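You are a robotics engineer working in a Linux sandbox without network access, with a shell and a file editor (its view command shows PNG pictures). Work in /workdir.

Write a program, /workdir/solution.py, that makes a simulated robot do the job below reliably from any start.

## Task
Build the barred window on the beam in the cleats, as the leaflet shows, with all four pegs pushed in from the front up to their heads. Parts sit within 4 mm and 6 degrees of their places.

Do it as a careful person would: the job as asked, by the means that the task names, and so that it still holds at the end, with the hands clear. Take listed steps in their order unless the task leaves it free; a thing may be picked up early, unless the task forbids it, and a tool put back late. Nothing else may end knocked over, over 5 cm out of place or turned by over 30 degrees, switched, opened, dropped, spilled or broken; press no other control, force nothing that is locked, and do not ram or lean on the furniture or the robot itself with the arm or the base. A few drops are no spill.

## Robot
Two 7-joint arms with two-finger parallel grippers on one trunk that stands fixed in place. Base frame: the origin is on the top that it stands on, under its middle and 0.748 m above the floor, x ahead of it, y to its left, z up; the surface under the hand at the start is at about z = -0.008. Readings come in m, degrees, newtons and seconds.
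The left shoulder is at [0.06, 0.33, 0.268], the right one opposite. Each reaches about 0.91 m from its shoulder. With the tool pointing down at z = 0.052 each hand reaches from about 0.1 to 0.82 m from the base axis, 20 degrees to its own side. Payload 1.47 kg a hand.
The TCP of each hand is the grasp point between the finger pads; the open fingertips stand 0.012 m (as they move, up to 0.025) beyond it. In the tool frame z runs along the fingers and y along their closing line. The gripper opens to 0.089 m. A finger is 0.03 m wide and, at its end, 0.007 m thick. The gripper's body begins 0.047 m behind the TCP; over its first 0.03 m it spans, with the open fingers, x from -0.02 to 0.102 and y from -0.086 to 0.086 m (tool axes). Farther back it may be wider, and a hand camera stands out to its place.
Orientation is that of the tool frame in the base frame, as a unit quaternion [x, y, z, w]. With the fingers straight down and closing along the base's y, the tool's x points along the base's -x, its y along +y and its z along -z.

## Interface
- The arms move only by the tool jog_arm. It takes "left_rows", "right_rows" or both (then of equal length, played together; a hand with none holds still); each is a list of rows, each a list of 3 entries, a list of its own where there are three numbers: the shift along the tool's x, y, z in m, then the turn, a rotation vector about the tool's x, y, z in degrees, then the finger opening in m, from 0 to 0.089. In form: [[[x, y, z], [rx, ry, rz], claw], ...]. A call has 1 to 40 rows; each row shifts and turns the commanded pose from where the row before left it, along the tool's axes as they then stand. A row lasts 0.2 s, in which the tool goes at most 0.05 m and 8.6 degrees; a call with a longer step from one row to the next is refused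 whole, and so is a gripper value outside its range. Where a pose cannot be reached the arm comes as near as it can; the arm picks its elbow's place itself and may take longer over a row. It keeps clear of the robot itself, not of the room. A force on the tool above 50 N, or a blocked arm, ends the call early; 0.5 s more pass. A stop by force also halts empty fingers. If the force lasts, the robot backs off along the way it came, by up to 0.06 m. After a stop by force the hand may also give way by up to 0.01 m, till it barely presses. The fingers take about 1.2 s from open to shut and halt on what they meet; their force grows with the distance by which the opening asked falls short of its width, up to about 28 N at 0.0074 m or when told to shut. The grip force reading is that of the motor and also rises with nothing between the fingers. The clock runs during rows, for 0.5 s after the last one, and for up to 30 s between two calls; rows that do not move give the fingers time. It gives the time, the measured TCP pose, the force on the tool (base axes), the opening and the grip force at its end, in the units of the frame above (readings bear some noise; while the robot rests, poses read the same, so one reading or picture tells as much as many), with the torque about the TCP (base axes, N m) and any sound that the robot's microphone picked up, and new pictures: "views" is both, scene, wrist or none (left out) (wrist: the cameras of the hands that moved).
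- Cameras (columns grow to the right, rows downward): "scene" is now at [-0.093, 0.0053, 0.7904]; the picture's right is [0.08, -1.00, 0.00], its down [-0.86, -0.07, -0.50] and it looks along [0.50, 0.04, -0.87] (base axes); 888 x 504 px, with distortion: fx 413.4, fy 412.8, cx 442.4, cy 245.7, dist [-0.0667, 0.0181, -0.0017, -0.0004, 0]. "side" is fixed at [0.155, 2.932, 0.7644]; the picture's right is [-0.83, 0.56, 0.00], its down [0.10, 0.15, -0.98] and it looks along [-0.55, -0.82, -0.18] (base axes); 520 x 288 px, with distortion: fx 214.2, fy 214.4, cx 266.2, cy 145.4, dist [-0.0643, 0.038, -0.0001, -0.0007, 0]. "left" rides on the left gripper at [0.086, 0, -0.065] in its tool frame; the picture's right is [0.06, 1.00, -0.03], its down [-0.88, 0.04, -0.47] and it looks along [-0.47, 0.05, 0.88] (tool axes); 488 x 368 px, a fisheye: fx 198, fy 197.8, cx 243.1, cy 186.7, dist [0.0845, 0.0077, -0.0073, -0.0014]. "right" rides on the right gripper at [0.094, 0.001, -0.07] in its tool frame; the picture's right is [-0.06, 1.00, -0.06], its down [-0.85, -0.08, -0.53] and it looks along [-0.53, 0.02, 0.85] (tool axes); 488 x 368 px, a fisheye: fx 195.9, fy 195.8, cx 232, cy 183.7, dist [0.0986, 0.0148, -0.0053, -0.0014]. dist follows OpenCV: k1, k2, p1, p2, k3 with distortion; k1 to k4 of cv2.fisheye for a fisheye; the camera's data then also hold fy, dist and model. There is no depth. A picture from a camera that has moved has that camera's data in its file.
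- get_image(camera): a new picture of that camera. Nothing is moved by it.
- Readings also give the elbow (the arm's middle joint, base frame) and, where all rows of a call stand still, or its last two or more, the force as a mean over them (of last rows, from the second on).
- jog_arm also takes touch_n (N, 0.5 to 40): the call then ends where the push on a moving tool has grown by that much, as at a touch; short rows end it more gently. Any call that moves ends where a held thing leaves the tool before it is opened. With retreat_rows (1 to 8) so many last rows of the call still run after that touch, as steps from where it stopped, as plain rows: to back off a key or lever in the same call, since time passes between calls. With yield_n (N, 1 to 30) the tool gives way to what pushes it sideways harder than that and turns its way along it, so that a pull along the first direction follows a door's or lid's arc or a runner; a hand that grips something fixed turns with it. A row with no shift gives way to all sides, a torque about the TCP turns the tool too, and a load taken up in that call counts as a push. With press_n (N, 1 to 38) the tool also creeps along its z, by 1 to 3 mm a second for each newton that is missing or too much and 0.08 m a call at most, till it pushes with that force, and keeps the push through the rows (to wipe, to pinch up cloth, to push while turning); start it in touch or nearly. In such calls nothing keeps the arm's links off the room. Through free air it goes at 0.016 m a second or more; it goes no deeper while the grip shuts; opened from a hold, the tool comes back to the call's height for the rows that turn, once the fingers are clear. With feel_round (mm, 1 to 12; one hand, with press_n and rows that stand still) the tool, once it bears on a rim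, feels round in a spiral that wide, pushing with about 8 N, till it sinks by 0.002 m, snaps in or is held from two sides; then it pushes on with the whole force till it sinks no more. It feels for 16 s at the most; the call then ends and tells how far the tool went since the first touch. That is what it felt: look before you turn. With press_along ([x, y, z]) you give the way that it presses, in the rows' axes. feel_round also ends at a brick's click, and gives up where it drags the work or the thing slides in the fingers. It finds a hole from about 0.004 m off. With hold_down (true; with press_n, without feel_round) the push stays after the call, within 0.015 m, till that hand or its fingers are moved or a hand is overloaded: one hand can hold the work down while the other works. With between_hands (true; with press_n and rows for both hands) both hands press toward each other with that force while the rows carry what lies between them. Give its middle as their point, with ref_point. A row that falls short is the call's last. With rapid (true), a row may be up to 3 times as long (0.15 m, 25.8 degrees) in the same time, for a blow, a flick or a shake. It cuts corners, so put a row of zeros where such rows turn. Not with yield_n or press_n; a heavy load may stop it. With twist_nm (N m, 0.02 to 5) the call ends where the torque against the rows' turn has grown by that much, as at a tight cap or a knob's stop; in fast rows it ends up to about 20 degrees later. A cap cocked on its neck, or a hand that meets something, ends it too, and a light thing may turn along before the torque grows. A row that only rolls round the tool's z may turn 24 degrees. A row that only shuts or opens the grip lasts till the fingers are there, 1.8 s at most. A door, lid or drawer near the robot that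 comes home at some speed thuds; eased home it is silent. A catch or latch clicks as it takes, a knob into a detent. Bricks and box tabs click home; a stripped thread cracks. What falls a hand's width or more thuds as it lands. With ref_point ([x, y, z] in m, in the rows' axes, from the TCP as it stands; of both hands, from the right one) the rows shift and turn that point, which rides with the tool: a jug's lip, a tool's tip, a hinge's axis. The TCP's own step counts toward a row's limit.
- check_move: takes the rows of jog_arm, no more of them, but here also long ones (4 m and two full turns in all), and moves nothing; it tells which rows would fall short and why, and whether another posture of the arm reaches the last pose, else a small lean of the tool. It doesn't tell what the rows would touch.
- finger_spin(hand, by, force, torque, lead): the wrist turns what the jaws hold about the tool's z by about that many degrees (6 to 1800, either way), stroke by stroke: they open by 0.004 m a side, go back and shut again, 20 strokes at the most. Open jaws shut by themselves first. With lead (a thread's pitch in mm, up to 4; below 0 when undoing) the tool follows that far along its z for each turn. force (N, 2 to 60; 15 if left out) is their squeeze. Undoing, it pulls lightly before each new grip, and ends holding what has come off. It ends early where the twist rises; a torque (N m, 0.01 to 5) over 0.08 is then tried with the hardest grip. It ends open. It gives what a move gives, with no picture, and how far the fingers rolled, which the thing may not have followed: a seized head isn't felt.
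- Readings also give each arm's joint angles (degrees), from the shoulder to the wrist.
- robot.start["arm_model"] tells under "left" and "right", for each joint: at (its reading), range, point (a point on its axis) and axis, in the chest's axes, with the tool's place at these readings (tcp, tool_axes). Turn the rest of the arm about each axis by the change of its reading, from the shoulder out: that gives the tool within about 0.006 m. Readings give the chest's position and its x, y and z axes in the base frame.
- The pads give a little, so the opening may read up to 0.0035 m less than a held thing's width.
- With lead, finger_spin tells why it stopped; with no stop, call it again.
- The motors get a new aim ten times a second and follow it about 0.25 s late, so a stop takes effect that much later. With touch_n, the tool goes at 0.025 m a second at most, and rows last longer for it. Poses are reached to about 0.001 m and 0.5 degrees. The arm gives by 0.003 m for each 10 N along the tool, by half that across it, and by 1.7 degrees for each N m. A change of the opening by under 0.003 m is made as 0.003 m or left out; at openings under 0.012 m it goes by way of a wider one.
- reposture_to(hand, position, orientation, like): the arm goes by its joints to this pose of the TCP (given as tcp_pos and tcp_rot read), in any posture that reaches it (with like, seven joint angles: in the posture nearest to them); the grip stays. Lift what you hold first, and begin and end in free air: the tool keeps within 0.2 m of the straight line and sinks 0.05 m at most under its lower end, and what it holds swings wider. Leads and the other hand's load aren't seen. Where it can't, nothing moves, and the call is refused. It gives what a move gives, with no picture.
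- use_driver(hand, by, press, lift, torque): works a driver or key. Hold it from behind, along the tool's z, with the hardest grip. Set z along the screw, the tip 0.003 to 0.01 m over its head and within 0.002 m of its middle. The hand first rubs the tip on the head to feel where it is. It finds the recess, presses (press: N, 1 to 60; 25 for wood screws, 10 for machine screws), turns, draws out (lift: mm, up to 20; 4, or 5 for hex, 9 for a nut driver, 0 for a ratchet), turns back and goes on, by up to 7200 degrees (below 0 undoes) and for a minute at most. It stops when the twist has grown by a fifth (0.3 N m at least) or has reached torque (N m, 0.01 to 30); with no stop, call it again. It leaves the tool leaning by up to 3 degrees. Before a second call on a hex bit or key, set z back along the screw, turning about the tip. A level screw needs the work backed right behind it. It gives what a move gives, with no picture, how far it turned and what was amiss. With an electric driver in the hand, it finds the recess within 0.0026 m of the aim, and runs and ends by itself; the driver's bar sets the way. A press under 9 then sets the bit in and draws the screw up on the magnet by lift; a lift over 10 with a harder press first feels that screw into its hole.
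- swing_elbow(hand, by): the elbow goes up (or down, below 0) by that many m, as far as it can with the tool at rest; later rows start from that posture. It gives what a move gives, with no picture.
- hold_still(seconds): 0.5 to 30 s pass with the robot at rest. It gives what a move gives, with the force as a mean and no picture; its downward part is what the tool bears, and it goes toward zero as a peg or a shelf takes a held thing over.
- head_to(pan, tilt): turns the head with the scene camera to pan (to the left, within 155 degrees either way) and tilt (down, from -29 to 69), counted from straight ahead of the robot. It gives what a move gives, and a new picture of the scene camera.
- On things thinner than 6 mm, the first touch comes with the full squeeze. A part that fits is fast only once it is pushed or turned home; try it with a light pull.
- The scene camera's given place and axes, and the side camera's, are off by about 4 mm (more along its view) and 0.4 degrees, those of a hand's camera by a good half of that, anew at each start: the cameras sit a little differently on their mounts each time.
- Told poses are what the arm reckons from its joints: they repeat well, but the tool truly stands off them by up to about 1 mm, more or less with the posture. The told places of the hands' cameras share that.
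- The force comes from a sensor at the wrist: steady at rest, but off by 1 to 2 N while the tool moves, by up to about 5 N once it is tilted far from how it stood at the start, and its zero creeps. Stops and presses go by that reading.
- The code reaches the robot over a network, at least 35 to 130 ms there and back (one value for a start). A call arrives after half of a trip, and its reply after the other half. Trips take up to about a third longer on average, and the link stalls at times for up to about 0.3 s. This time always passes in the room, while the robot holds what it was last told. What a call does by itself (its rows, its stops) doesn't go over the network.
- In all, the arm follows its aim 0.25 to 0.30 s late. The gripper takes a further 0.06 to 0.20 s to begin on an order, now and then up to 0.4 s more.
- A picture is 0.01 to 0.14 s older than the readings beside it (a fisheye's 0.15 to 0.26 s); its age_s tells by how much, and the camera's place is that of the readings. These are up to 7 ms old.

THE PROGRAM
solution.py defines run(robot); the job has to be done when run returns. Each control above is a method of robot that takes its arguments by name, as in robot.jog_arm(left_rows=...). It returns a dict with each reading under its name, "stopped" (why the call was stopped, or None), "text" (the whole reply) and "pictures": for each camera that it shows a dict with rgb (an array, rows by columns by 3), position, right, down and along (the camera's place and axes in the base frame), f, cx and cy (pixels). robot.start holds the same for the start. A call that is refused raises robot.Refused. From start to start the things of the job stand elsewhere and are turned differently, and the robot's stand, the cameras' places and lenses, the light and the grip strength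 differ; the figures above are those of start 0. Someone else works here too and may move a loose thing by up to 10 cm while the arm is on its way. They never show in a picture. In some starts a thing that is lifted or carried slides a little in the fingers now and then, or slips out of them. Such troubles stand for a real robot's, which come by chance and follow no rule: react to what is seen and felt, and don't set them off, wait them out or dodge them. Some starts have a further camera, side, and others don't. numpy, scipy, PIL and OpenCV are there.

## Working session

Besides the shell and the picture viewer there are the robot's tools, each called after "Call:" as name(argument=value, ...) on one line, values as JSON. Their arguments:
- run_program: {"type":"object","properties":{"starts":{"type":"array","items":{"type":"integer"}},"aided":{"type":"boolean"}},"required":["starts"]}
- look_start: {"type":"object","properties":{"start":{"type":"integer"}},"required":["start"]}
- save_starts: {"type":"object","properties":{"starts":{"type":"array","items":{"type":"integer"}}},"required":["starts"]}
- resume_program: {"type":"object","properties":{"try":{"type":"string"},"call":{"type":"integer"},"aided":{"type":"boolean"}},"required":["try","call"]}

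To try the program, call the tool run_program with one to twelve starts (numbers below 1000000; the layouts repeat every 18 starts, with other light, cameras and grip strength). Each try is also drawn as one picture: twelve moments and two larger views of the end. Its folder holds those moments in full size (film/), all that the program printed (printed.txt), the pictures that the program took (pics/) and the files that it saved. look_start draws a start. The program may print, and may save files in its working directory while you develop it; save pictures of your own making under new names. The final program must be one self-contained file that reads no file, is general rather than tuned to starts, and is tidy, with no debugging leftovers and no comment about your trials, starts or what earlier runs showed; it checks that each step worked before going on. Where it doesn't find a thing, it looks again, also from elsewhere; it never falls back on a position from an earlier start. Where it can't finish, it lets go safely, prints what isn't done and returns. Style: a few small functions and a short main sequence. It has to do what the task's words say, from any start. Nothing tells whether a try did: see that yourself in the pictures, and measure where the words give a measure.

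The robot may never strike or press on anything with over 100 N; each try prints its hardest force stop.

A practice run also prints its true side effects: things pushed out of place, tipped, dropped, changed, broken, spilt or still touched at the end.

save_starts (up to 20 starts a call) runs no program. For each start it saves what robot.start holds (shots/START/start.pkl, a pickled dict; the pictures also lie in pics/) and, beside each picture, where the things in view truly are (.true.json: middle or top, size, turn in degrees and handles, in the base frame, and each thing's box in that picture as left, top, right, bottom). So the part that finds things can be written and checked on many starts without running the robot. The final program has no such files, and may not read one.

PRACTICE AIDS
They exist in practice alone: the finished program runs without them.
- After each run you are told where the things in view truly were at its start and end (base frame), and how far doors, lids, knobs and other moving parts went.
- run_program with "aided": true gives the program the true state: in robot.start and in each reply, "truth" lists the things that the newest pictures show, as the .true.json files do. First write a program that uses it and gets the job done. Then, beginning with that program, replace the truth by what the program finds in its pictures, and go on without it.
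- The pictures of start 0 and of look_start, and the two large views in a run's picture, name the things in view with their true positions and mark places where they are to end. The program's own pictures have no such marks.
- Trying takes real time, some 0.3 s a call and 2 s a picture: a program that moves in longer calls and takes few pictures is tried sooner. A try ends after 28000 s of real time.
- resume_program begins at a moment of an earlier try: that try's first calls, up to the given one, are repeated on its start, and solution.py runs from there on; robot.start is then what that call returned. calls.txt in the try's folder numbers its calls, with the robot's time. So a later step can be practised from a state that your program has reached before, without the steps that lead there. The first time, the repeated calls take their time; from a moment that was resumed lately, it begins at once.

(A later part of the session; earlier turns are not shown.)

```bash
cd /workdir && cat src/f_site.py src/g_survey.py
```

```text
# ---------------------------------------------------------------- getting about

UNSURVEYED = box((-0.2, 1), (-1, 1), (-0.1, 0.22))[None]
FOLDED = np.radians(166)  # an elbow bent farther than this leaves the hand little freedom


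class Site:
    """What is known of the bench: the bottom beam, the loose parts and those built in."""

    def __init__(self, robot):
        self.arms = [Arm(robot, "left"), Arm(robot, "right")]
        self.beam, self.loose, self.built, self.lost, self.doubted = None, [], [], [], []
        self.leaflet, self.keep_out = leaflet(0, 0.33), UNSURVEYED

    @property
    def frame(self):
        """Maps the kit's nominal measures in the window's frame to the base frame."""
        return self.beam.pose @ np.diag([self.beam.scale] * 3 + [1])

    def at(self, x, y, z):
        return self.beam.pose @ shift(*np.multiply((x, y, z), self.beam.scale))

    def point(self, x, y, z=0.0):
        return self.at(x, y, z)[:3, 3]

    def parts(self, *without):
        """The parts that are not in a hand."""
        without = [None, *without] + [arm.load for arm in self.arms]
        return [part for part in [self.beam] + self.loose + self.built if part not in without]

    def solids(self, *without):
        """Boxes round what things can rest on."""
        return np.vstack([self.frame @ FURNITURE] + [part.boxes() for part in self.parts(*without)])

    def obstacles(self, *without):
        """Boxes round all that the arms keep clear of."""
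        return np.vstack([MAST, self.keep_out] + ([self.solids(*without), self.frame @ self.leaflet] if self.beam else []))

    def lose(self, part, doubted=False):
        """Notes that a part has to be looked for. A doubted one may never have been where it was believed to be."""
        self.loose.remove(part)
        self.lost.append(part)
        self.doubted += [part] * doubted

    def other(self, arm):
        return self.arms[arm is self.arms[0]]

    def nearer(self, point):
        return self.arms[int(point[1] < 0)]

    def view(self, arm):
        return View(arm.picture(), arm, np.vstack([MAST] + [each.boxes() for each in self.arms]))


class Space:
    """What an arm has to keep clear of: things in the room, the robot's trunk, and the other arm in some postures."""

    def __init__(self, site, arm, things, postures=NO_POSTURES):
        other = site.other(arm)
        self.arm, self.things, self.balls, links = arm, things, other.stem, NO_BOXES
        if len(postures):
            self.things = np.vstack([things, *(other.chain.forward(postures)[0][:, None] @ other.riding())])
            self.balls = np.vstack([other.stem, *other.balls(postures)])
            links = np.vstack(cubes(other.balls(postures)[:, ELBOW_TO_WRIST]))
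        self.boxes = np.vstack([self.things, arm.column, other.column, links])

    def hand_gaps(self, poses, riding):
        return clearance(poses.reshape(-1, 1, 4, 4) @ riding, self.boxes).reshape(poses.shape[:-2])

    def arm_gaps(self, q):
        """The room that there is to spare round the arm in each posture."""
        balls = self.arm.balls(q)
        own = np.min([ball_gaps(balls, self.balls), ball_gaps(balls[:, FOREARM_ON], self.arm.stem),
                      ball_gaps(balls[:, FOREARM_ON], balls[:, SHOULDER])], 0)
        return np.minimum(own - 0.02, clearance(cubes(balls[:, ELBOW_TO_WRIST]), self.things, 0.045) - 0.015)

    def rate(self, goals, hand, margin, *approaches):
        """Two postures for each goal and their costs, infinite where the arm can't reach or isn't clear by the margin.

        The same has to hold at the poses from which the goals are approached.
        """
        chain, postures, costs = self.arm.chain, np.zeros((len(goals), 2, 7)), np.full((len(goals), 2), np.inf)
        gaps = self.hand_gaps(np.array([goals, *approaches]), hand).min(0)
        if gaps.max(initial=-1) > margin:
            postures[gaps > margin], costs[gaps > margin] = chain.postures(goals[gaps > margin])
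        i, j = np.nonzero(np.isfinite(costs))
        if len(i):
            room = self.arm_gaps(postures[i, j])
            for poses in approaches:
                q, miss = chain.solve(postures[i, j], poses[i], 4)
                room = np.where(miss < 0.002, np.minimum(room, self.arm_gaps(q)), -1)
            refusals = (np.abs(postures[i, j, None] - self.arm.refused).max(-1) < 0.2).sum(1)
            cramped = postures[i, j, 2] ** 2 + (np.maximum(0, postures[i, j, 3] - FOLDED) / 0.12) ** 2
            extra = 1.5 * crowding(room) + crowding(gaps[i]) + 2 * refusals + cramped
            costs[i, j] += np.where(room > margin - 0.008, extra, np.inf)
        return postures, costs


def crowding(gaps, ample=0.03):
    """A cost that grows as gaps shrink."""
    return (1 - gaps / ample) ** 2


def raised(arm, ends, postures, height, wander):
    """Poses and postures over the two ends of a way, drawn toward the shoulder where the arm would be stretched.

    With wander they lie a little aside, and toward the back of the hand.
    """
    rise, back = np.maximum(0, height - ends[:, 2:3, 3]), bool(wander) * RANDOM.uniform(0, 0.5, (2, 1))
    ends = pose(rise * (Z - back * ends[:, :3, 2] * (1, 1, 0)) + RANDOM.normal(0, wander / 2, (2, 3))) @ ends
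    for _ in range(4):
        q, miss = arm.chain.solve(postures, ends, 10)
        stretched = (q[:, 3:4] < 0.8) & (rise > 0)
        if not stretched.any():
            break
        ends = pose(0.05 * stretched * unit((arm.chain.shoulder - ends[:, :3, 3]) * (1, 1, 0))) @ ends
    return ends, q, miss.max() < 0.002 and not stretched.any()


def swing_between(space, riding, q, wander):
    """Postures that lead from one to another; with wander, in the freest of many bows."""
    chain, share = space.arm.chain, np.linspace(0, 1, int(np.abs(q[1] - q[0]).max() / 0.4 + 80 * wander) + 2)[:, None]
    bows = RANDOM.normal(0, 8 * wander, (40 if wander else 1, 1, 7)) * (1, 1, 0, 1, 0.5, 1, 1)
    swings = np.clip(q[0] + share * (q[1] - q[0]) + np.sin(np.pi * share) * bows, chain.low + 0.06, chain.high - 0.06)
    postures = swings.reshape(-1, 7)
    gaps = np.minimum(space.hand_gaps(chain.forward(postures)[0], riding), space.arm_gaps(postures))
    return swings[(crowding(gaps).reshape(len(bows), -1).sum(1) + np.abs(bows).sum((1, 2))).argmin()]


def routes(space, goal, posture, wander):
    """Ways that rise, cross over and come down to the goal with the arm and its load clear, best first.

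    They cross in a swing or in a straight line. A swing high above everything may go by the joints, to the
    posture given with it.
    """
    arm, riding, found = space.arm, space.arm.riding(), []
    if arm.load and arm.load.kind != "peg":  # a load may sag in the fingers
        riding = np.vstack([riding, pose(-0.02 * goal[2, :3]) @ arm.hold @ arm.load.solids])
    for height in (0, 0.1, 0.18, 0.26, 0.33, 0.38, 0.44, 0.5):
        ends, q, reached = raised(arm, np.array([arm.aim, goal]), np.array([arm.q, posture]), height, wander)
        if not reached:
            continue
        swing = swing_between(space, riding, q, wander)
        high = carry(ends[:, None] @ riding, CORNERS)[..., 2].min() > 0.285 and not (wander and arm.load)
        for crossing in [swing] + [q] * int(len(swing) > 2 and apart(*ends)[1] < 60):
            way = [arm.aim, ends[0], *arm.chain.forward(crossing)[0][1:-1], ends[1], goal]
            gaps = space.hand_gaps(densify(way, 0.012, 5), riding)
            if gaps.min() < min(0.008, gaps[0], gaps[-1]) - 0.001:
                continue
            trails = [(trail, None) for trail in [arm.chain.follow(arm.q, way)] if trail is not None]
            if high and crossing is swing:
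                trails.append((np.vstack([arm.q, np.linspace(*q, len(swing)), posture]), q[1]))
            for trail, by_joints in trails:
                room = space.arm_gaps(trail)
                if room.min() > min(-0.01, room[0] - 0.003):
                    cost = (1 + 30 * crowding(gaps)).sum() + 100 * crowding(room[1:]).max() + 10 * (by_joints is not None)
                    found.append((cost + 150 * np.abs(trail[-1] - posture).max() ** 2, way, by_joints))
    return sorted(found, key=lambda route: route[0])


def travel(site, arm, goal, posture, keep_clear=NO_BOXES):
    """Takes the tool through free air to a goal, with the arm in about that posture."""
    if np.allclose(goal, arm.aim):
        return
    space = Space(site, arm, np.vstack([site.obstacles(), keep_clear]), site.other(arm).q[None])
    for wander in np.linspace(0, 0.1, 16 if arm.load else 7):
        for _, way, by_joints in routes(space, goal, posture, wander)[:1 if wander else 3]:
            if by_joints is not None:
                if not arm.would_reach(way[:2]):
                    continue
                arm.glide(way[1])
                way = way[-2:] if arm.reposture(by_joints) else way[1:]
            if arm.would_reach(way):
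                return arm.glide(*way[1:], rest=2)
            if by_joints is not None:
                break
    log("NOWAY", arm.name, np.degrees(posture).round(), space.arm_gaps(np.array([arm.q, posture])).round(3))
    arm.refused = np.vstack([arm.refused, posture])
    raise NoWay("there is no free way")


def best_few(costs, postures):
    """The indices of a few cheap goals and their postures, each unlike those before it."""
    found = []
    while len(found) < 4 and np.isfinite(costs).any():
        found.append(np.unravel_index(costs.argmin(), costs.shape))
        costs = costs + 3 * np.exp(-((postures - postures[found[-1]])[..., :4] ** 2).sum(-1) / 0.5)
        costs[found[-1]] = np.inf
    return found


def go_to_best(site, arm, goals, penalties, coming, margin=0.015):
    """Takes a hand to a cheap one of many goals, well clear of the other arm now and in its coming postures."""
    space = Space(site, arm, site.obstacles(), np.vstack([site.other(arm).q, coming]))
    order = np.argsort(penalties - 0.7 * RANDOM.gumbel(size=len(goals)))[:2500]
    order = order[space.hand_gaps(goals[order], arm.riding()) > 0.015]
    for tried in np.array_split(order, len(order) // 800 + 1):
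        postures, costs = space.rate(goals[tried], arm.riding(), margin)
        fine = np.isfinite(costs)
        if fine.any():
            costs[fine] += 3 * crowding(np.minimum(ball_gaps(arm.balls(postures[fine])[:, ELBOW], space.balls), 0.2), 0.2)
        for i, j in best_few(costs + penalties[tried, None] + 0.12 * np.abs(postures - arm.q).max(-1), postures):
            with suppress(NoWay):
                log("goto", arm.name, "%.1f %.1f" % (costs[i, j], penalties[tried[i]]), len(order), fine.sum())
                return travel(site, arm, goals[tried[i]], postures[i, j])
    raise NoWay("there is no place for the hand")


def aim_camera(site, arm, points, distance, sights, coming=NO_POSTURES):
    """Takes a hand camera to where it sees some points from about that far, along one of the lines of sight."""
    yaw, tilt, aside, factor = RANDOM.uniform((0, -90, -0.8, 0), (360, 45, 0.8, 1), (12000, 4)).T
    turned, gaze = turn(Z, yaw) @ turn(Y, 180 - tilt), turn(Y, -20)[:3, 2]
    rays = distance * (1 + 1.4 * factor[:, None] ** 2) * carry(turned, unit(gaze + aside[:, None, None] * Y))[:, 0]
    goals = np.vstack([arm.aim[None], pose(points[0] - rays) @ turned @ pose(-arm.mount[:3, 3])])
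    rays = points[0] - (goals @ arm.mount)[:, :3, 3]
    screens = np.vstack([MAST, arm.column, site.other(arm).boxes()] + [part.cores() for part in site.parts()])
    penalties = (1.5 * np.abs(np.linalg.norm(rays, axis=1) / distance - 1) + 4 * (1 - unit(rays) @ unit(sights).T).min(1)
                 + ((unit(rays)[:, None] @ goals[:, :3, :3])[:, 0] - gaze) ** 2 @ (6, 2.5, 4))
    penalties[0] -= 0.3
    near = np.linalg.norm(goals[:, :3, 3] - 0.25 * goals[:, :3, 2] - arm.chain.shoulder, axis=1) < 0.71
    for point, local in zip(points, np.swapaxes(carry(inverse(goals[near]), points), 0, 1)):
        penalties[near] += 2.5 * (hidden(point, points[0] - rays[near], screens) | hidden(arm.mount[:3, 3], local, arm.riding()))
    go_to_best(site, arm, goals[near & (penalties < 9)], penalties[near & (penalties < 9)], coming)


def look_at(site, arm, target, distance, *sights):
    """A list with a view of a point along a line of sight in the window's axes; empty if the arm can't get there."""
    with suppress(NoWay):
        points = target + np.outer((0, 0.012, -0.012), Y)
        aim_camera(site, arm, points, distance, sights @ (site.beam.pose if site.beam else UPRIGHT)[:3, :3].T)
        return [site.view(arm)]
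    return []


def stand_aside(site, arm, coming=NO_POSTURES):
    side = np.sign(arm.chain.shoulder[1])
    bearing, reach, yaw = np.array(list(product(range(-40, 161, 20), (0.3, 0.42, 0.54), range(0, 360, 60)))).T
    goals = pose(arm.chain.shoulder) @ turn(Z, side * bearing) @ pose(np.outer(reach, X) + 0.1 * Z) @ turn(Z, yaw) @ DOWN
    away = np.linalg.norm((goals[:, :3, 3] - site.beam.centre)[:, :2], axis=1)
    go_to_best(site, arm, goals, 6 * np.maximum(0, 0.5 - away) + (bearing > 120), coming, -0.02)


def make_room(site, arm, coming=NO_POSTURES):
    """Takes the other arm aside, clear of this one's coming postures. If this one hems it in, it goes first."""
    try:
        stand_aside(site, site.other(arm), coming)
    except NoWay:
        stand_aside(site, arm)
        stand_aside(site, site.other(arm), coming)


# ---------------------------------------------------------------- finding the parts

KIT = {  # how many there are, and the part of the bench where they are looked for first
    "top beam": (1, (-0.03, 0.03), (0.07, 0.12)), "post": (2, (0.2, 0.65), (-0.2, 0.3)),
    "strap": (2, (-0.22, 0.22), (0.13, 0.2)), "bar": (6, (-0.45, -0.25), (-0.12, 0.12)),
    "collar": (4, (0, 0.55), (-0.33, 0.08)), "peg": (4, (-0.16, 0.16), (-0.13, -0.04))}
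RACKS = {"bar": list(product((-0.316, -0.386), (-0.065, 0, 0.065), [0.1])), "post": [(x, 0.083, 0.106) for x in (0.32, 0.389)]}
OVERVIEW = [((0.42, 0.1), (0.1, 0.3, -1)), ((-0.3, 0.03), (-0.4, 0.2, -1)), ((0.05, 0.08), (0.4, 0.2, -1)),
            ((0.12, -0.2), (0.2, -0.5, -1)), ((-0.3, 0), (0.5, -0.1, -1)), ((0.45, -0.15), (-0.2, -0.4, -1)),
            ((0.22, -0.17), (-0.1, -0.4, -1)), ((0.35, 0.05), (0.6, 0, -1)), ((0.3, 0.08), (-0.6, 0, -1))]
SURE, LIKELY = 0.55, 0.38


def level(part, mm, degrees):
    """A part's freedom to move along and about the base frame's axes."""
    return pose(part.centre), spread(mm, degrees)


def find_beam(site):
    views = [site.view(arm) for arm in site.arms]
    for y in (0.15, -0.15, 0.35, -0.35, 0, None):
        score, beam = best(map(spot_beam, views))
        if score > 0.45 and fit([(beam, *level(beam, 8, (0, 0, 2)))], views, (), (5, 4, 3, 2, 1.5), True)[0] > 0.55:
            site.beam = beam
            return
        if y is not None:
            views += look_at(site, site.nearer((0, y)), np.array([0.33, y, 0]), 0.4, (0.2, 0, -1))
    raise Trouble("the bottom beam was not found")


def overview(site):
    return sum((look_at(site, site.arms[spot[0] > 0.15], site.point(*spot), 0.36, sight) for spot, sight in OVERVIEW), [])


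def close_ups(site):
    """Views of the beam from four sides with each hand."""
    views = []
    for arm, side in zip(site.arms, SIDES):
        make_room(site, arm)
        for x, sight in ((0.05, (0, 0.6, -1)), (0, (0.7, 0, -1)), (-0.05, (0, -0.6, -1)), (0, (-0.7, 0, -1))):
            views += look_at(site, arm, site.point(x * side, -0.03, 0.03), 0.17, sight)
    return views


def calibrate(site, views):
    fit([(site.beam, *level(site.beam, 8, (0, 0, 2)))], views, site.loose, FAR, calibrate=True)


def find_leaflet(site, views):
    """Finds where along the back of the board the white leaflet stands."""
    xs = np.arange(-0.4, 0.401, 0.01)
    points = carry(site.frame @ shift(y=0.262) @ turn(X, -28), np.array(list(product(xs, [0], np.arange(0.02, 0.2, 0.01)))))
    white, count = 0, 1
    for view in views:
        seen, grey = view.sees(points, NO_BOXES), view.picture["rgb"].min(2)
        u, v = np.rint(view.project(points)[0].T * seen).astype(int)
        white += (seen * grey[v, u] / np.percentile(grey, 98)).reshape(len(xs), -1).sum(1)
        count += seen.reshape(len(xs), -1).sum(1)
    site.leaflet = leaflet(xs[np.convolve(white / count, np.ones(45), "same").argmax()], 0.24)


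def doubted(site, part):
    """How often a part of this kind was believed to be there and could not be taken."""
    return sum(clearance(part.boxes()[None], old.boxes())[0] < 0 for old in site.doubted if old.kind == part.kind)


def locate(site, kind, region, views, fallen=False):
    """Searches a region (a flat box) in the views for one more part of a kind; gives a score and the best guess."""
    def trial(guess):
        score = confirm(guess, views, site.parts(), level(guess, 4, 5), evidence=1.2 * len(part.edges))
        perch = carry(guess.pose, part.corners)[:, 2].min() - site.beam.centre[2]
        score *= 0.85 ** min(doubted(site, guess), 2)
        free = clearance(guess.cores()[None], np.vstack([solids, shift(z=0.02) @ MAST]))[0] > -0.003
        return (score - np.clip(3 * (perch - 0.015), 0, 0.1)) * free, guess

    part, found = Part(kind, None, site.beam.scale), []
    solids = np.vstack([site.solids(), MAST] + [arm.column for arm in site.arms])
    for _ in range(3):
        area = region
        for _ in range(2):
            spots = carry(area, RANDOM.uniform(-1, 1, (18000, 3)) * RANDOM.choice([1, 1, 1, 1, 0.2], (18000, 1)))
            score, guess = best(map(trial, search(part, resting_poses(part, spots, solids, fallen), views, solids)))
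            area = pose(guess.centre, 0.03 * np.eye(3)) if guess else region
            found.append((score, guess))
        if best(found)[0] > SURE + 0.15 * fallen:
            break
    log("locate", kind, round(best(found)[0], 2), best(found)[1] and (inverse(site.beam.pose) @ best(found)[1].pose)[:3, 2:].T.ravel().round(3))
    return best(found)


def in_racks(site, kind, views):
    """The parts of a kind, other than the known ones, that the views show in their rack."""
    parts = [Part(kind, site.at(*hole), site.beam.scale) for hole in RACKS.get(kind, ())]
    return [part for part in parts if min(np.linalg.norm(part.centre - other.centre) for other in site.parts()) > 0.02
            and confirm(part, views, site.parts(), level(part, (3, 3, 1), 1.5)) > LIKELY - 0.08 * (kind == "post")]


def missing(site, kind):
    return KIT[kind][0] - sum(part.kind == kind for part in site.parts())


def locate_all(site, kinds, views):
    for kind in kinds:
        while missing(site, kind):
            score, part = locate(site, kind, site.frame @ box(*KIT[kind][1:], (0, 0)), views)
            if score < LIKELY:
                break
            site.loose.append(part)


def survey(site):
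    """Finds the beam and the loose parts, and calibrates the hand cameras on the beam."""
    find_beam(site)
    views = overview(site)
    calibrate(site, views)
    find_leaflet(site, views)
    for kind in RACKS:
        site.loose += in_racks(site, kind, views)
    locate_all(site, ("top beam", "post"), views)
    site.keep_out = UNSURVEYED if missing(site, "post") or missing(site, "bar") else shift(z=-0.17) @ UNSURVEYED
    views += close_ups(site)
    calibrate(site, views)
    for part in site.loose:
        part.scale = site.beam.scale
        log("again", part.kind, confirm(part, views, site.parts(part), level(part, 3, 2)))
    locate_all(site, KIT, views)
    site.keep_out = NO_BOXES
    site.lost = [Part(kind, site.at(*np.mean(KIT[kind][1:], 1), 0), site.beam.scale)
                 for kind in KIT for _ in range(missing(site, kind))]


def look_round(site, spot, distance):
    """Views of a spot from three sides."""
    sights = turn(Z, RANDOM.uniform(0, 120) + np.arange(0, 360, 120))[:, :3, :3] @ (0.6, 0, -1)
    make_room(site, site.nearer(spot))
    return sum((look_at(site, site.nearer(spot), spot, distance, sight) for sight in sights), [])


def look_for(site, lost):
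    """Looks for a part that has moved or fallen: first round where it was, then all over the bench."""
    near, anywhere = pose(lost.centre, 0.17 * np.eye(3)), site.frame @ box((-0.7, 0.7), (-0.4, 0.35), (0, 0))
    site.keep_out = np.vstack([site.keep_out, shift(z=-0.16) @ UNSURVEYED])
    views, found = look_round(site, lost.centre * (1, 1, 0), 0.2 + 1.5 * min(lost.corners.max(), 0.12)), []
    for attempt, region in enumerate((near, near, anywhere, anywhere)):
        if attempt == 2:
            views += overview(site)
        found += [(1, part) for part in in_racks(site, lost.kind, views) if doubted(site, part) < 2]
        score, part = locate(site, lost.kind, region, views, fallen=True)
        if score > 0.22 and best(found)[0] < 1:
            views += look_round(site, part.centre, 0.13 + 0.5 * part.corners.max())
            found.append(locate(site, lost.kind, pose(part.centre, 0.04 * np.eye(3)), views, fallen=True))
        if best(found)[0] > SURE - 0.1 * (lost.kind == "peg"):
            break
    site.keep_out, (score, part) = NO_BOXES, best(found)
    dump(views, [part] if part else [], "l")
    if score > 0.8 * LIKELY:
        site.lost.remove(lost)
        site.loose.append(part)
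        while clearance(part.cores()[None], site.frame @ site.leaflet)[0] < 0:
            site.leaflet = shift(y=0.003) @ site.leaflet @ np.diag([0.99, 1, 1, 1])
```

```bash
cd /workdir && cat src/h_plan.py src/i_work.py
```

```text
# ---------------------------------------------------------------- choosing a grip

TILTS = range(-90, 91, 15)
GRIPS = {  # heights on the part; turns of the hand round it; its tilts; how far beyond the TCP that height is held
    "post": [((0.055, 0.03, 0), turn(Z, [0, 90]), TILTS, (0.008, 0.016, 0.023)),
             ((0,), turn(Z, [0, 90]), (-90, 90), (0.03, 0.0335, 0.035))],                       # where it lies against a rack
    "bar": [((0.066, 0.04, 0), [UPRIGHT], TILTS, (0.005, 0.013, 0.021, 0.023)),
            ((0.02, 0.08, 0.092), [UPRIGHT], (-90, -60, 60, 90), (0.021, 0.023))],              # where it is hemmed in
    "collar": [((0.014, 0.004), [UPRIGHT], TILTS, (0.018, 0.021, 0.023))],
    "strap": [((0,), [UPRIGHT], (0,), (0.016, 0.02, 0.0225, 0.024))],
    "top beam": [((0,), [UPRIGHT], (0, -15, 15), (0.012, 0.024)), ((0,), turn(X, [90]), (0,), (0.034,)),
                 ((0,), shift(y=-0.01) @ turn(X, [90]), (-40, 40), (0.034,))],
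    "peg": [((0,), shift(y=-0.005) @ turn(Z, [90, -90]), (-20, -12, 0, 12, 20), (0.0235, 0.026)),  # across the head
            ((0.0074,), turn(Z, [0, 180]), (-52, 52), (0.0261,)),                               # by a corner of it
            ((0,), turn(Z, [0, 180]), (-25, 25), (0.0304,))]}
SPINS = {"post": turn(Z, [0, 180]), "bar": turn(Z, np.arange(0, 360, 15)), "collar": turn(Z, np.arange(0, 360, 15)),
         "strap": turn(Z, [0, 180]), "top beam": turn(Z, [0, 180]), "peg": turn(Y, [0, 90, 180, 270])}
FORCES = {"post": 15, "bar": 7, "collar": 7, "strap": 9, "top beam": 15, "peg": 15}  # with which parts are fitted in
STRAP_TORQUE = 0.18  # beyond this, a strap tilts in the fingers and jams
LET_GO, SLACK = 0.008, 0.004
WORK_SPACE = box((-0.4, 0.4), (-0.4, 0.25), (0, 0.1))[None]

Grip = namedtuple("Grip", "penalty tool width opening askew")
Plan = namedtuple("Plan", "cost arm part place grip take give q_take q_give")
Place = namedtuple("Place", "seat out entry leeway mates hover mouth veer", defaults=(Z, 0, 0, (), 0.032, 0 * Z, 0))
Place.__doc__ = """Where a part belongs, the direction from which it comes, how far out it first meets its mates, how
far out it may be let go, those mates, how far short of them it stops to be looked at, and the point where it meets them."""


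def grips(part):
    """The ways to hold a part, with the tool's pose in the part's frame, best first.

    A peg may be taken a little askew across its head: it rolls flat against the pads.
    """
    found = []
    for rank, family in enumerate(GRIPS[part.kind]):
        rolls = (0, -12, 12) if part.kind == "peg" and not rank else (0,)
        for (i, height), (_, turned), (_, tilt), (j, depth), (k, gap), (_, roll) in product(
                *map(enumerate, [*family, (0.013, 0.007), rolls])):
            tool = shift(z=height * part.scale) @ turned @ turn(Y, 180 + tilt) @ shift(z=-depth)
            width = np.ptp(carry(part.solids[0], CORNERS) @ tool[:3, 1])
            penalty = rank + 0.25 * (i + j) + 0.6 * k + abs(tilt) / 150 + abs(roll) / 20
            found.append(Grip(penalty, tool, width, width + gap, turn(Y, roll)))
    return sorted(found, key=lambda grip: grip.penalty)


def stand_off(part):
    """How far the hand stays back from a part before and after it holds it."""
    return {"post": 0.09, "bar": 0.09, "peg": 0.033}.get(part.kind, 0.06)


def swept(boxes, by):
    return np.vstack([pose(share * by) @ boxes for share in (0, 0.33, 0.67, 1)])


def out_and_aside(at, place):
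    """How far a pose lies out of a seat, and how far to the side of the way in."""
    offset = (at - place.seat)[:3, 3]
    return offset @ place.out, np.linalg.norm(np.cross(offset, place.out))


def outside(place, gives, by):
    """The tool's poses with its load that far short of its mates.

    A hand that holds a peg from the side veers round toward the window, which keeps it clear of its arm's foot.
    """
    tools, pivot = pose((place.entry + by) * place.out) @ place.seat @ gives, pose(place.mouth + by * place.out)
    return pivot @ turn(Z, place.veer * np.cross(tools[..., :3, 2], place.out) @ Z) @ inverse(pivot) @ tools


def rate_gives(space, place, gives, opening):
    """For each pose of the tool on a part: how far out from its place it has to let go, postures and costs.

    Once the part is in the hand, less room will do.
    """
    outs, slack = np.arange(0, place.entry + place.hover + 0.002, 0.003), SLACK * bool(space.arm.load)
    way, hand = pose(outs[:, None] * place.out)[:, None] @ place.seat @ gives, space.arm.hand(opening + LET_GO)
    way[-1] = outside(place, gives, place.hover)
    blocked = space.hand_gaps(way, hand) + slack / 4 < (0.002 if place.entry else 0)
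    last = np.minimum(np.maximum.accumulate(blocked[::-1]).sum(0), len(outs) - 1)
    goals, costs = way[last, np.arange(len(gives))], np.full((len(gives), 2), np.inf)
    postures, near = np.zeros((len(gives), 2, 7)), outs[last] <= place.leeway + slack
    postures[near], costs[near] = space.rate(goals[near], hand, -slack / 4, way[-1, near])
    crossing = np.maximum(0, goals[:, 1, 2] * np.sign(space.arm.chain.shoulder[1]))  # shuts the other hand's camera out
    costs += (outs[last] / (place.leeway + SLACK) + 0.3 * (lean(-goals[:, :3, 2]) / 90) ** 2 + crossing)[:, None]
    for aside in (-0.01, 0.01) if place.entry else ():
        eyes, point = (way[-1] @ space.arm.mount)[:, :3, 3], place.mouth + 0.012 * place.out + aside * place.seat[:3, 1]
        costs += 0.2 * hidden(point, eyes, space.things)[:, None]
    return outs[last], postures, costs


def plan_move(site, part, start, place, doubt, hopeless):
    """The cheapest arm and grip that take a part from a pose to a place, or None. With doubt, the choice varies.

    Grips that fail at either end are noted in the set hopeless, and are not tried there again.
    """
    spins, spaces, plan = SPINS[part.kind], [Space(site, arm, site.obstacles(part)) for arm in site.arms], None
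    turns = spins if part.kind in ("peg", "top beam") else np.vstack([spins, turn(X, 180) @ spins])
    for (number, grip), space in product(enumerate(grips(part)), spaces):
        if plan and 1.5 * grip.penalty + 1.2 > plan.cost:
            break
        hand, ends = space.arm.hand(grip.opening), [(number, space.arm, end.tobytes()) for end in (start, place.seat)]
        if hopeless.intersection(ends) or clearance((grip.tool @ hand[:4])[None], part.solids)[0] < 0.003:
            continue
        takes, gives = turns @ grip.askew @ grip.tool, spins @ grip.tool
        q_take, take_costs = space.rate(start @ takes, hand, 0.0005, shift(z=stand_off(part)) @ start @ takes)
        _, q_give, give_costs = rate_gives(space, place, gives, grip.width)
        hopeless.update(end for end, costs in zip(ends, (take_costs, give_costs)) if np.isinf(costs).all())
        costs = (take_costs.reshape(-1, 1) + give_costs.ravel() + grip.penalty + RANDOM.uniform(0, doubt)
                 + RANDOM.uniform(0, doubt, (take_costs.size, 1))
                 + 0.08 * np.abs(q_take.reshape(-1, 1, 7) - q_give.reshape(-1, 7)).max(-1))
        i, j = np.unravel_index(costs.argmin(), costs.shape)
        if costs[i, j] < (plan.cost if plan else np.inf):
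            plan = Plan(costs[i, j], space.arm, part, place, grip, takes[i // 2], gives[j // 2],
                        q_take.reshape(-1, 7)[i], q_give.reshape(-1, 7)[j])
    return plan


def cheapest(plans, good):
    """The first plan that costs less than good, else the cheapest of the first few, else None."""
    found = []
    for plan in filter(None, plans):
        found.append(plan)
        if plan.cost < good or len(found) == 6:
            break
    return min(found, key=lambda plan: plan.cost, default=None)


def free_spots(site, part, rest):
    """Poses in which a part rests on flat ground with room round it, those easiest to get at first."""
    spots = carry(site.frame @ box((-0.68, 0.68), (-0.25, 0.36), (0, 0)), RANDOM.uniform(-1, 1, (1500, 3)))
    poses = pose(spots * (1, 1, 0)) @ turn(Z, RANDOM.uniform(0, 360, len(spots))) @ rest
    corners = carry(poses, part.corners)
    heights = ground(corners + 0.015 * unit(corners - poses[:, None, :3, 3]), site.frame @ FLOORS)
    poses[:, 2, 3] = heights[:, 0] - corners[..., 2].min(1)
    things = np.vstack([site.obstacles(part), site.frame @ WORK_SPACE if part.kind == "top beam" else NO_BOXES]
                       + [arm.column for arm in site.arms])
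    tops, boxes = carry(things, CORNERS)[..., 2].max(1) - site.beam.centre[2], poses[:, None] @ part.solids
    reach = np.min([np.linalg.norm((spots - arm.chain.shoulder)[:, :2], axis=1) for arm in site.arms], 0)
    costs = (0.5 * np.linalg.norm(spots - site.beam.centre, axis=1) + np.abs(reach - 0.38)
             - 2 * clearance(boxes, things[tops > 0.07], 0.12) + RANDOM.uniform(0, 0.4, len(poses)))
    free = ((np.ptp(heights, axis=1) == 0) & (clearance(boxes, things[tops > 0.002], 0.04) > 0.035)
            & (np.abs(carry(inverse(site.beam.pose), corners)[..., :2]) < (0.7, 0.38)).all((1, 2)))
    return poses[free][np.argsort(costs[free])[:40]]


def plan_stopover(site, part, place, doubt, hopeless):
    """A plan to set a part down at a spot from where it can be taken to its place, or None."""
    def both_legs(spot):
        plan = plan_move(site, part, part.pose, Place(spot), doubt, hopeless)
        onward = plan and plan_move(site, part, spot, place, doubt, hopeless)
        return onward and plan._replace(cost=plan.cost + onward.cost)

    spots = free_spots(site, part, LYING if part.kind in ("post", "bar") else UPRIGHT)
    return cheapest(map(both_legs, spots), 4.5 + 2 * doubt)


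# ---------------------------------------------------------------- handling a part

def delivery(arm, start, end, place):
    """Some postures that an arm passes on its way to a place, where it has the posture end."""
    return np.vstack([np.linspace(start, arm.chain.shifted(end, (place.entry + place.hover) * place.out), 4), end])


def take(site, plan):
    """Looks at a part once more, grips it and lifts it."""
    arm, part, up = plan.arm, plan.part, stand_off(plan.part) * Z
    make_room(site, arm, np.vstack([plan.q_take, delivery(arm, arm.chain.shifted(plan.q_take, up), plan.q_give, plan.place)]))
    arm.grip(plan.grip.opening)
    travel(site, arm, pose(up) @ part.pose @ plan.take, plan.q_take)
    was = part.pose
    views = [site.view(arm)]
    score = confirm(part, views, site.parts(part), level(part, (3, 3, 0.5), (0.2, 0.2, 3)), reaches=FAR)
    log("take", part.kind, round(score, 2), ((part.pose - was)[:3, 3] * 1000).round(1), round(apart(was, part.pose)[1], 1)); dump(views, [part], "t")
    if score < (0.2 if part.kind in ("peg", "bar") else 0.3):
        site.lose(part, doubted=True)
        raise Trouble(f"a {part.kind} is no longer where it was")
    arm.glide(pose(up) @ part.pose @ plan.take)
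    if not arm.feel(-up, 6, 0.004):
        arm.move(shift(z=0.001) @ arm.aim)
    if apart(arm.pose, part.pose @ plan.take)[0] < 0.005:
        arm.grip(0)
    if not -0.004 < arm.opening - plan.grip.width < 0.003:
        arm.grip(plan.grip.opening)
        arm.feel(up, 10, 0.005)
        site.lose(part, doubted=True)
        raise Trouble(f"the fingers missed a {part.kind}")
    offset = (inverse(arm.pose) @ part.pose @ plan.take)[:3, 3]
    arm.load, arm.hold = part, pose(offset * (1, 0, 1)) @ inverse(plan.give)
    arm.glide(pose(up) @ arm.aim, step=0.012)


def let_go(arm, away):
    """Opens the fingers a little, draws them back and takes the hand away from its load. Gives that part."""
    part, arm.load = arm.load, None
    part.pose = arm.pose @ arm.hold
    arm.grip(min(arm.opening + LET_GO, WIDE))
    back = arm.aim @ shift(z=-0.013)
    arm.move(back, back, pose(away) @ back, step=0.012, rest=1)
    return part


def bring(site, arm, place, doubt=0.0):
    """Carries the load, as it is now held, to a little way outside a place. Gives the posture for letting go."""
    gives, other = SPINS[arm.load.kind] @ inverse(arm.hold), site.other(arm)
    _, postures, costs = rate_gives(Space(site, arm, site.obstacles()), place, gives, arm.opening)
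    costs += 0.08 * np.abs(postures - arm.q).max(-1) + RANDOM.uniform(0, doubt, costs.shape)
    for i, j in best_few(costs, postures):
        with suppress(NoWay):
            arm.hold, coming = inverse(gives[i]), delivery(arm, arm.q, postures[i, j], place)
            if ball_gaps(arm.balls(coming), other.balls(other.q[None])).min() < 0.12:
                with suppress(NoWay):
                    stand_aside(site, other, coming)
            travel(site, arm, outside(place, gives[i], place.hover), postures[i, j])
            return postures[i, j]
    raise NoWay(f"the {arm.load.kind} can't be brought to its place as it is held")


def set_down(site, arm, place):
    bring(site, arm, place)
    arm.feel(-(place.hover + 0.01) * Z, 4, 0.002)
    return let_go(arm, stand_off(arm.load) * Z)


def put_aside(site, arm):
    """Sets the load down wherever there is room for it, as flat as the hand allows."""
    tools = turn(Y, np.arange(90, 271, 2))
    rests, hands = tools @ arm.hold, tools[:, None] @ arm.hand(arm.opening + LET_GO)
    feet = np.minimum(carry(rests, arm.load.corners)[..., 2].min(1), carry(hands, CORNERS)[..., 2].min((1, 2)) - 0.002)
    heights = carry(rests, arm.load.corners)[..., 2].mean(1) - feet + 0.005 * tools[:, 2, 2]
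    for rest in rests[np.argsort(heights)[[0, 3, 8, 15, 25]], :3, :3]:
        for spot in free_spots(site, arm.load, pose(rotation=rest))[:15]:
            with suppress(NoWay):
                return site.lose(set_down(site, arm, Place(spot, leeway=0.02)))
    raise NoWay(f"there is no room to set a {arm.load.kind} down")


# ---------------------------------------------------------------- fitting a part in

def unslid(arm, holds):
    """The holds; those of a bar without any slide along it, which pictures hardly show."""
    slides = ((inverse(holds) - inverse(arm.hold)) @ shift(z=0.01))[..., 2:3, 3]
    return holds @ pose(slides * Z * (arm.load.kind == "bar"))


def possible(site, arm, holds):
    """Those of the holds in which the load is between the pads and reaches into no other part."""
    pads = shift(z=fingertip(arm.opening)) @ box((-0.014, 0.014), (-0.001, 0.001), (-0.04, 0))[None]
    loads = holds[:, None] @ arm.load.solids
    return holds[(clearance(loads, pads, 0.001) < 0) & (clearance(arm.pose @ loads, site.solids(), 0.0) > -0.004)]


def slid_holds(site, arm, hold, views):
    """The likeliest ways in which the load may have slid or turned between the fingers."""
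    holds = hold[None]
    for children, scatter in ((6000, 1), (80, 0.25), (80, 0.1)):
        steps = RANDOM.normal(0, scatter, (len(holds), children, 6)) * spread((10, 0, 13), (0, 14, 0))
        brood = (twist(steps * RANDOM.choice([0.1, 1], steps.shape)) @ holds[:, None]).reshape(-1, 4, 4)
        brood = np.vstack([hold[None], possible(site, arm, unslid(arm, brood))])
        holds = brood[np.argsort(-sum(view.scores(arm.load.edges[::2], arm.pose @ brood, 0) for view in views))]
        holds = holds[np.sort(np.unique(np.floor(holds[:, (0, 2), 3] / 0.008), axis=0, return_index=True)[1])[:25]]
    return [hold, *holds[:4]]


def play(site, part):
    """A built-in part's freedom to sway about the bottom beam."""
    foot = pose(part.centre * (1, 1, 0) + site.point(0, 0, 0.03) * Z, site.beam.pose[:3, :3])
    return foot, {"beam": spread(0, 0), "top beam": spread(1, 0.3)}.get(part.kind, spread((0.3, 0.3, 0.5), 0.5))


def fit_beside(site, part, freedom, mates, views, evidence):
    """Fits a part together with the bottom beam and its mates. Gives its support and the mates as seen."""
    seen = [mate.moved(mate.pose) for mate in (site.beam, *mates)]
    free = [(part, *freedom)] + [(mate, *play(site, mate)) for mate in seen]
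    return fit(free, views, site.parts(part, site.beam, *mates), FAR, sway=2.5, evidence=evidence)[0], seen[1:]


def sight_in(site, arm, place):
    """Sees with both hands' cameras how the load is held. Gives the seat, shifted to where its mates' tops are."""
    def trial(guess):
        load, freedom = arm.load.moved(arm.pose @ guess), (arm.pose, spread((3, 1, 3), (0.7, 4, 0.7)))
        support, mates = fit_beside(site, load, freedom, place.mates, views, evidence)
        slid = np.abs(carry(load.pose - expected.pose, load.corners)).max()
        return support - min(0.1, 8 * slid), inverse(arm.pose) @ load.pose, mates

    views, hold, expected = [site.view(arm), site.view(site.other(arm))], arm.hold, arm.load.moved(arm.pose @ arm.hold)
    evidence = in_sight(expected, views)
    for _ in range(2):
        support, hold, mates = best(map(trial, slid_holds(site, arm, hold, views)))
    mouth = shift(*place.seat[:2, 3], site.point(0, 0, 0.21)[2])
    drifts = [(mate.pose @ inverse(was.pose) @ mouth - mouth)[:3, 3] for mate, was in zip(mates, place.mates)]
    note(site, views, [arm.load.moved(arm.pose @ hold), site.beam, *mates], arm, arm.load.moved(arm.pose @ hold), support, [], np.array(drifts or [0 * Z]))
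    if support < 0.28:
        raise Trouble(f"the {arm.load.kind} can't be made out in the hand")
    arm.hold = unslid(arm, hold)
    return pose(np.mean(drifts or [0 * Z], 0)) @ place.seat


def feel_length(arm, place):
    """Finds how far a bar has slid along itself, by touching the beam beside its hole with it."""
    on_beam = place.seat @ shift(y=np.copysign(0.016, -place.seat[:3, 1] @ arm.pose[:3, 2]), z=place.entry)
    arm.glide(shift(z=place.hover) @ on_beam @ inverse(arm.hold), rest=1)
    if not arm.feel(-(place.hover + 0.03) * Z, 4, 0.002):
        log("length", round(1000 * (inverse(arm.pose @ arm.hold) @ on_beam)[2, 3], 1))
        arm.hold = arm.hold @ shift(z=(inverse(arm.pose @ arm.hold) @ on_beam)[2, 3])
    arm.glide(shift(z=0.008) @ arm.aim)


def watch(site, arm, place, posture):
    """Takes the other hand's camera to where it sees the load meet its place, across the first camera's view."""
    length = np.ptp(arm.load.corners @ place.seat[:3, :3].T @ place.out)
    points = place.mouth + np.outer((0.01, 0, place.hover, place.hover + 0.3 * length), place.out)
    across = unit(np.cross(place.out, place.mouth - (arm.aim @ arm.mount)[:3, 3]))
    aim_camera(site, site.other(arm), points, 0.11 + 0.7 * arm.load.corners.max(), np.outer(SIDES, across) - 0.3 * Z,
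               posture[None])


def line_up(site, arm, place, aside):
    """Brings the load in line with its place, or a little aside, just outside it.

    Gives the tool's pose for letting go, or None if the load has slid too far for the hand to stay where it is.
    """
    tool = place.seat @ inverse(arm.hold)
    for look in range(3):
        seat = pose(aside) @ sight_in(site, arm, place)
        if arm.load.kind == "peg":  # it may stay a little rolled
            arm.hold = arm.hold @ turn(Y, np.clip(np.degrees(rotvec(inverse(arm.pose @ arm.hold) @ seat)[1]), -4, 4))
        before, tool = tool, seat @ inverse(arm.hold)
        if np.any(np.greater(apart(before, tool), (0.015, 5))):
            return None
        if arm.load.kind == "bar" and not look:
            feel_length(arm, place)
        give, space = inverse(arm.hold), Space(site, arm, site.obstacles())
        releases, _, costs = rate_gives(space, place._replace(seat=seat), give[None], arm.opening)
        if np.isinf(costs).all():
            return None
        goal = outside(place._replace(seat=seat), give, 0.008)
        distance, degrees = apart(arm.pose @ arm.hold, goal @ arm.hold)
        arm.glide(goal, rest=2)
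        if distance < 0.004 and degrees < 2:
            break
    return pose(releases[0] * place.out) @ seat @ give


def slide_in(arm, place, goal, force):
    """Pushes the load in toward the tool's goal. Tells whether it is far enough in to be let go."""
    if apart(arm.aim, goal)[1] > 1:  # a hand that has veered comes round as the peg's tip enters
        to_go = ((arm.aim - goal) @ arm.hold)[:3, 3] @ place.out
        arm.move(pose((to_go - 0.011) * place.out) @ goal, step=0.002, touch_n=6)
    arm.push(((goal - arm.pose)[:3, 3] @ place.out - 0.001) * place.out, force,
             STRAP_TORQUE if arm.load.kind == "strap" else np.inf)
    out = out_and_aside(arm.pose @ arm.hold, place)[0]
    log("out", round(out * 1000, 1), "of", round(place.entry * 1000), "goal", round((goal @ arm.hold - place.seat)[:3, 3] @ place.out * 1000), force)
    return out < place.leeway + SLACK


def put_in(site, arm, place):
    """Carries the load to its place and fits it in under the eye of the other hand."""
    for attempt in range(5):
        posture = bring(site, arm, place, 0.2 * attempt)
        try:
            watch(site, arm, place, posture)
        except NoWay:
            log("NO WATCHER")
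            if attempt < 2:
                arm.refused = np.vstack([arm.refused, posture])
                continue
        goal = line_up(site, arm, place, np.cross(place.out, RANDOM.normal(0, 0.0004 * attempt, 3)))
        if goal is not None:
            before = arm.aim
            if slide_in(arm, place, goal, FORCES[arm.load.kind] + attempt):
                return site.lose(let_go(arm, stand_off(arm.load) * place.out))
            arm.glide(before, step=0.008)
    raise Trouble(f"a {arm.load.kind} would not go in")


def point_at(site, part, point, run_up, stroke):
    """Takes the tips of shut fingers to where a run-up leads to a point, with room for a stroke after. Gives that arm."""
    spin, tilt, roll = np.array(list(product(range(0, 360, 10), (10, 25, 35, 45, 60, 70, 76), range(0, 360, 90)))).T
    outward = pose(rotation=Rotation.align_vectors(unit(run_up), Z)[0].as_matrix())
    turned = outward @ turn(Z, spin) @ turn(Y, 180 - tilt) @ turn(Z, roll)
    tips = carry(turned, CORNERS * (0.014, 0.006, 0) + (fingertip(0) - 0.003) * Z)
    leading = tips @ unit(run_up) < (tips @ unit(run_up)).min(1, keepdims=True) + 1e-4
    tools, choices = pose(point - tips.mean(1, where=leading[..., None])) @ turned, []
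    for arm in site.arms:
        space = Space(site, arm, site.obstacles(part))
        postures, costs = space.rate(tools, arm.hand(0), 0.001, pose(run_up) @ tools, pose(stroke) @ tools)
        costs += (tilt[:, None] / 80) ** 2 + RANDOM.uniform(0, 0.2, costs.shape)
        choices += [(costs[i, j], arm, pose(run_up) @ tools[i], postures[i, j]) for i, j in best_few(costs, postures)]
    for cost, arm, goal, posture in sorted(choices, key=lambda choice: choice[0]):
        with suppress(NoWay):
            log("PUSH", arm.name, round(cost, 1), (inverse(site.beam.pose) @ goal)[:3, (0, 2)].T.round(2))
            make_room(site, arm, posture[None])
            arm.grip(0)
            travel(site, arm, goal, posture, part.boxes())
            return arm
    raise NoWay(f"the {part.kind} can't be reached")


def press_home(site, part, place, force):
    """Pushes a part the rest of its way with the tips of shut fingers, with about that force at most."""
    face = place.seat[:3, 3] + (part.corners @ place.seat[:3, :3].T @ place.out).max() * place.out
    run_up = ((part.centre - place.seat[:3, 3]) @ place.out + 0.012) * place.out
    arm = point_at(site, part, face, run_up, 0 * Z)
    before = arm.aim
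    arm.push(-run_up - 0.016 * place.out, force)
    arm.glide(before, step=0.01)


def drag_out(site, part):
    """Drags a part away from tall things beside it, under the tips of shut fingers."""
    things, strokes = site.obstacles(part), RANDOM.uniform(0.025, 0.05) * turn(Z, np.arange(0, 360, 15))[:, :3, 0]
    heights = carry(things, CORNERS)[..., 2].max(1) - carry(part.pose, part.corners)[:, 2].min()
    moved = np.array([swept(part.cores(), stroke)[len(part.solids):] for stroke in strokes])
    room = clearance(moved, things[heights > 0.03], 0.15) + 5 * clearance(moved, things[heights > 0.003], 0.002)
    stroke = strokes[(room + RANDOM.uniform(0, 0.004, len(room))).argmax()]
    top = RANDOM.choice(carry(part.pose, part.spine(5)[1:4])) + np.ptp(part.corners, axis=0).min() / 2 * Z
    arm = point_at(site, part, top, 0.035 * Z, stroke)
    arm.feel(-0.039 * Z, 3, 0.002)
    arm.feel(stroke, 12)
    arm.glide(shift(z=0.035) @ arm.aim, step=0.012)
```

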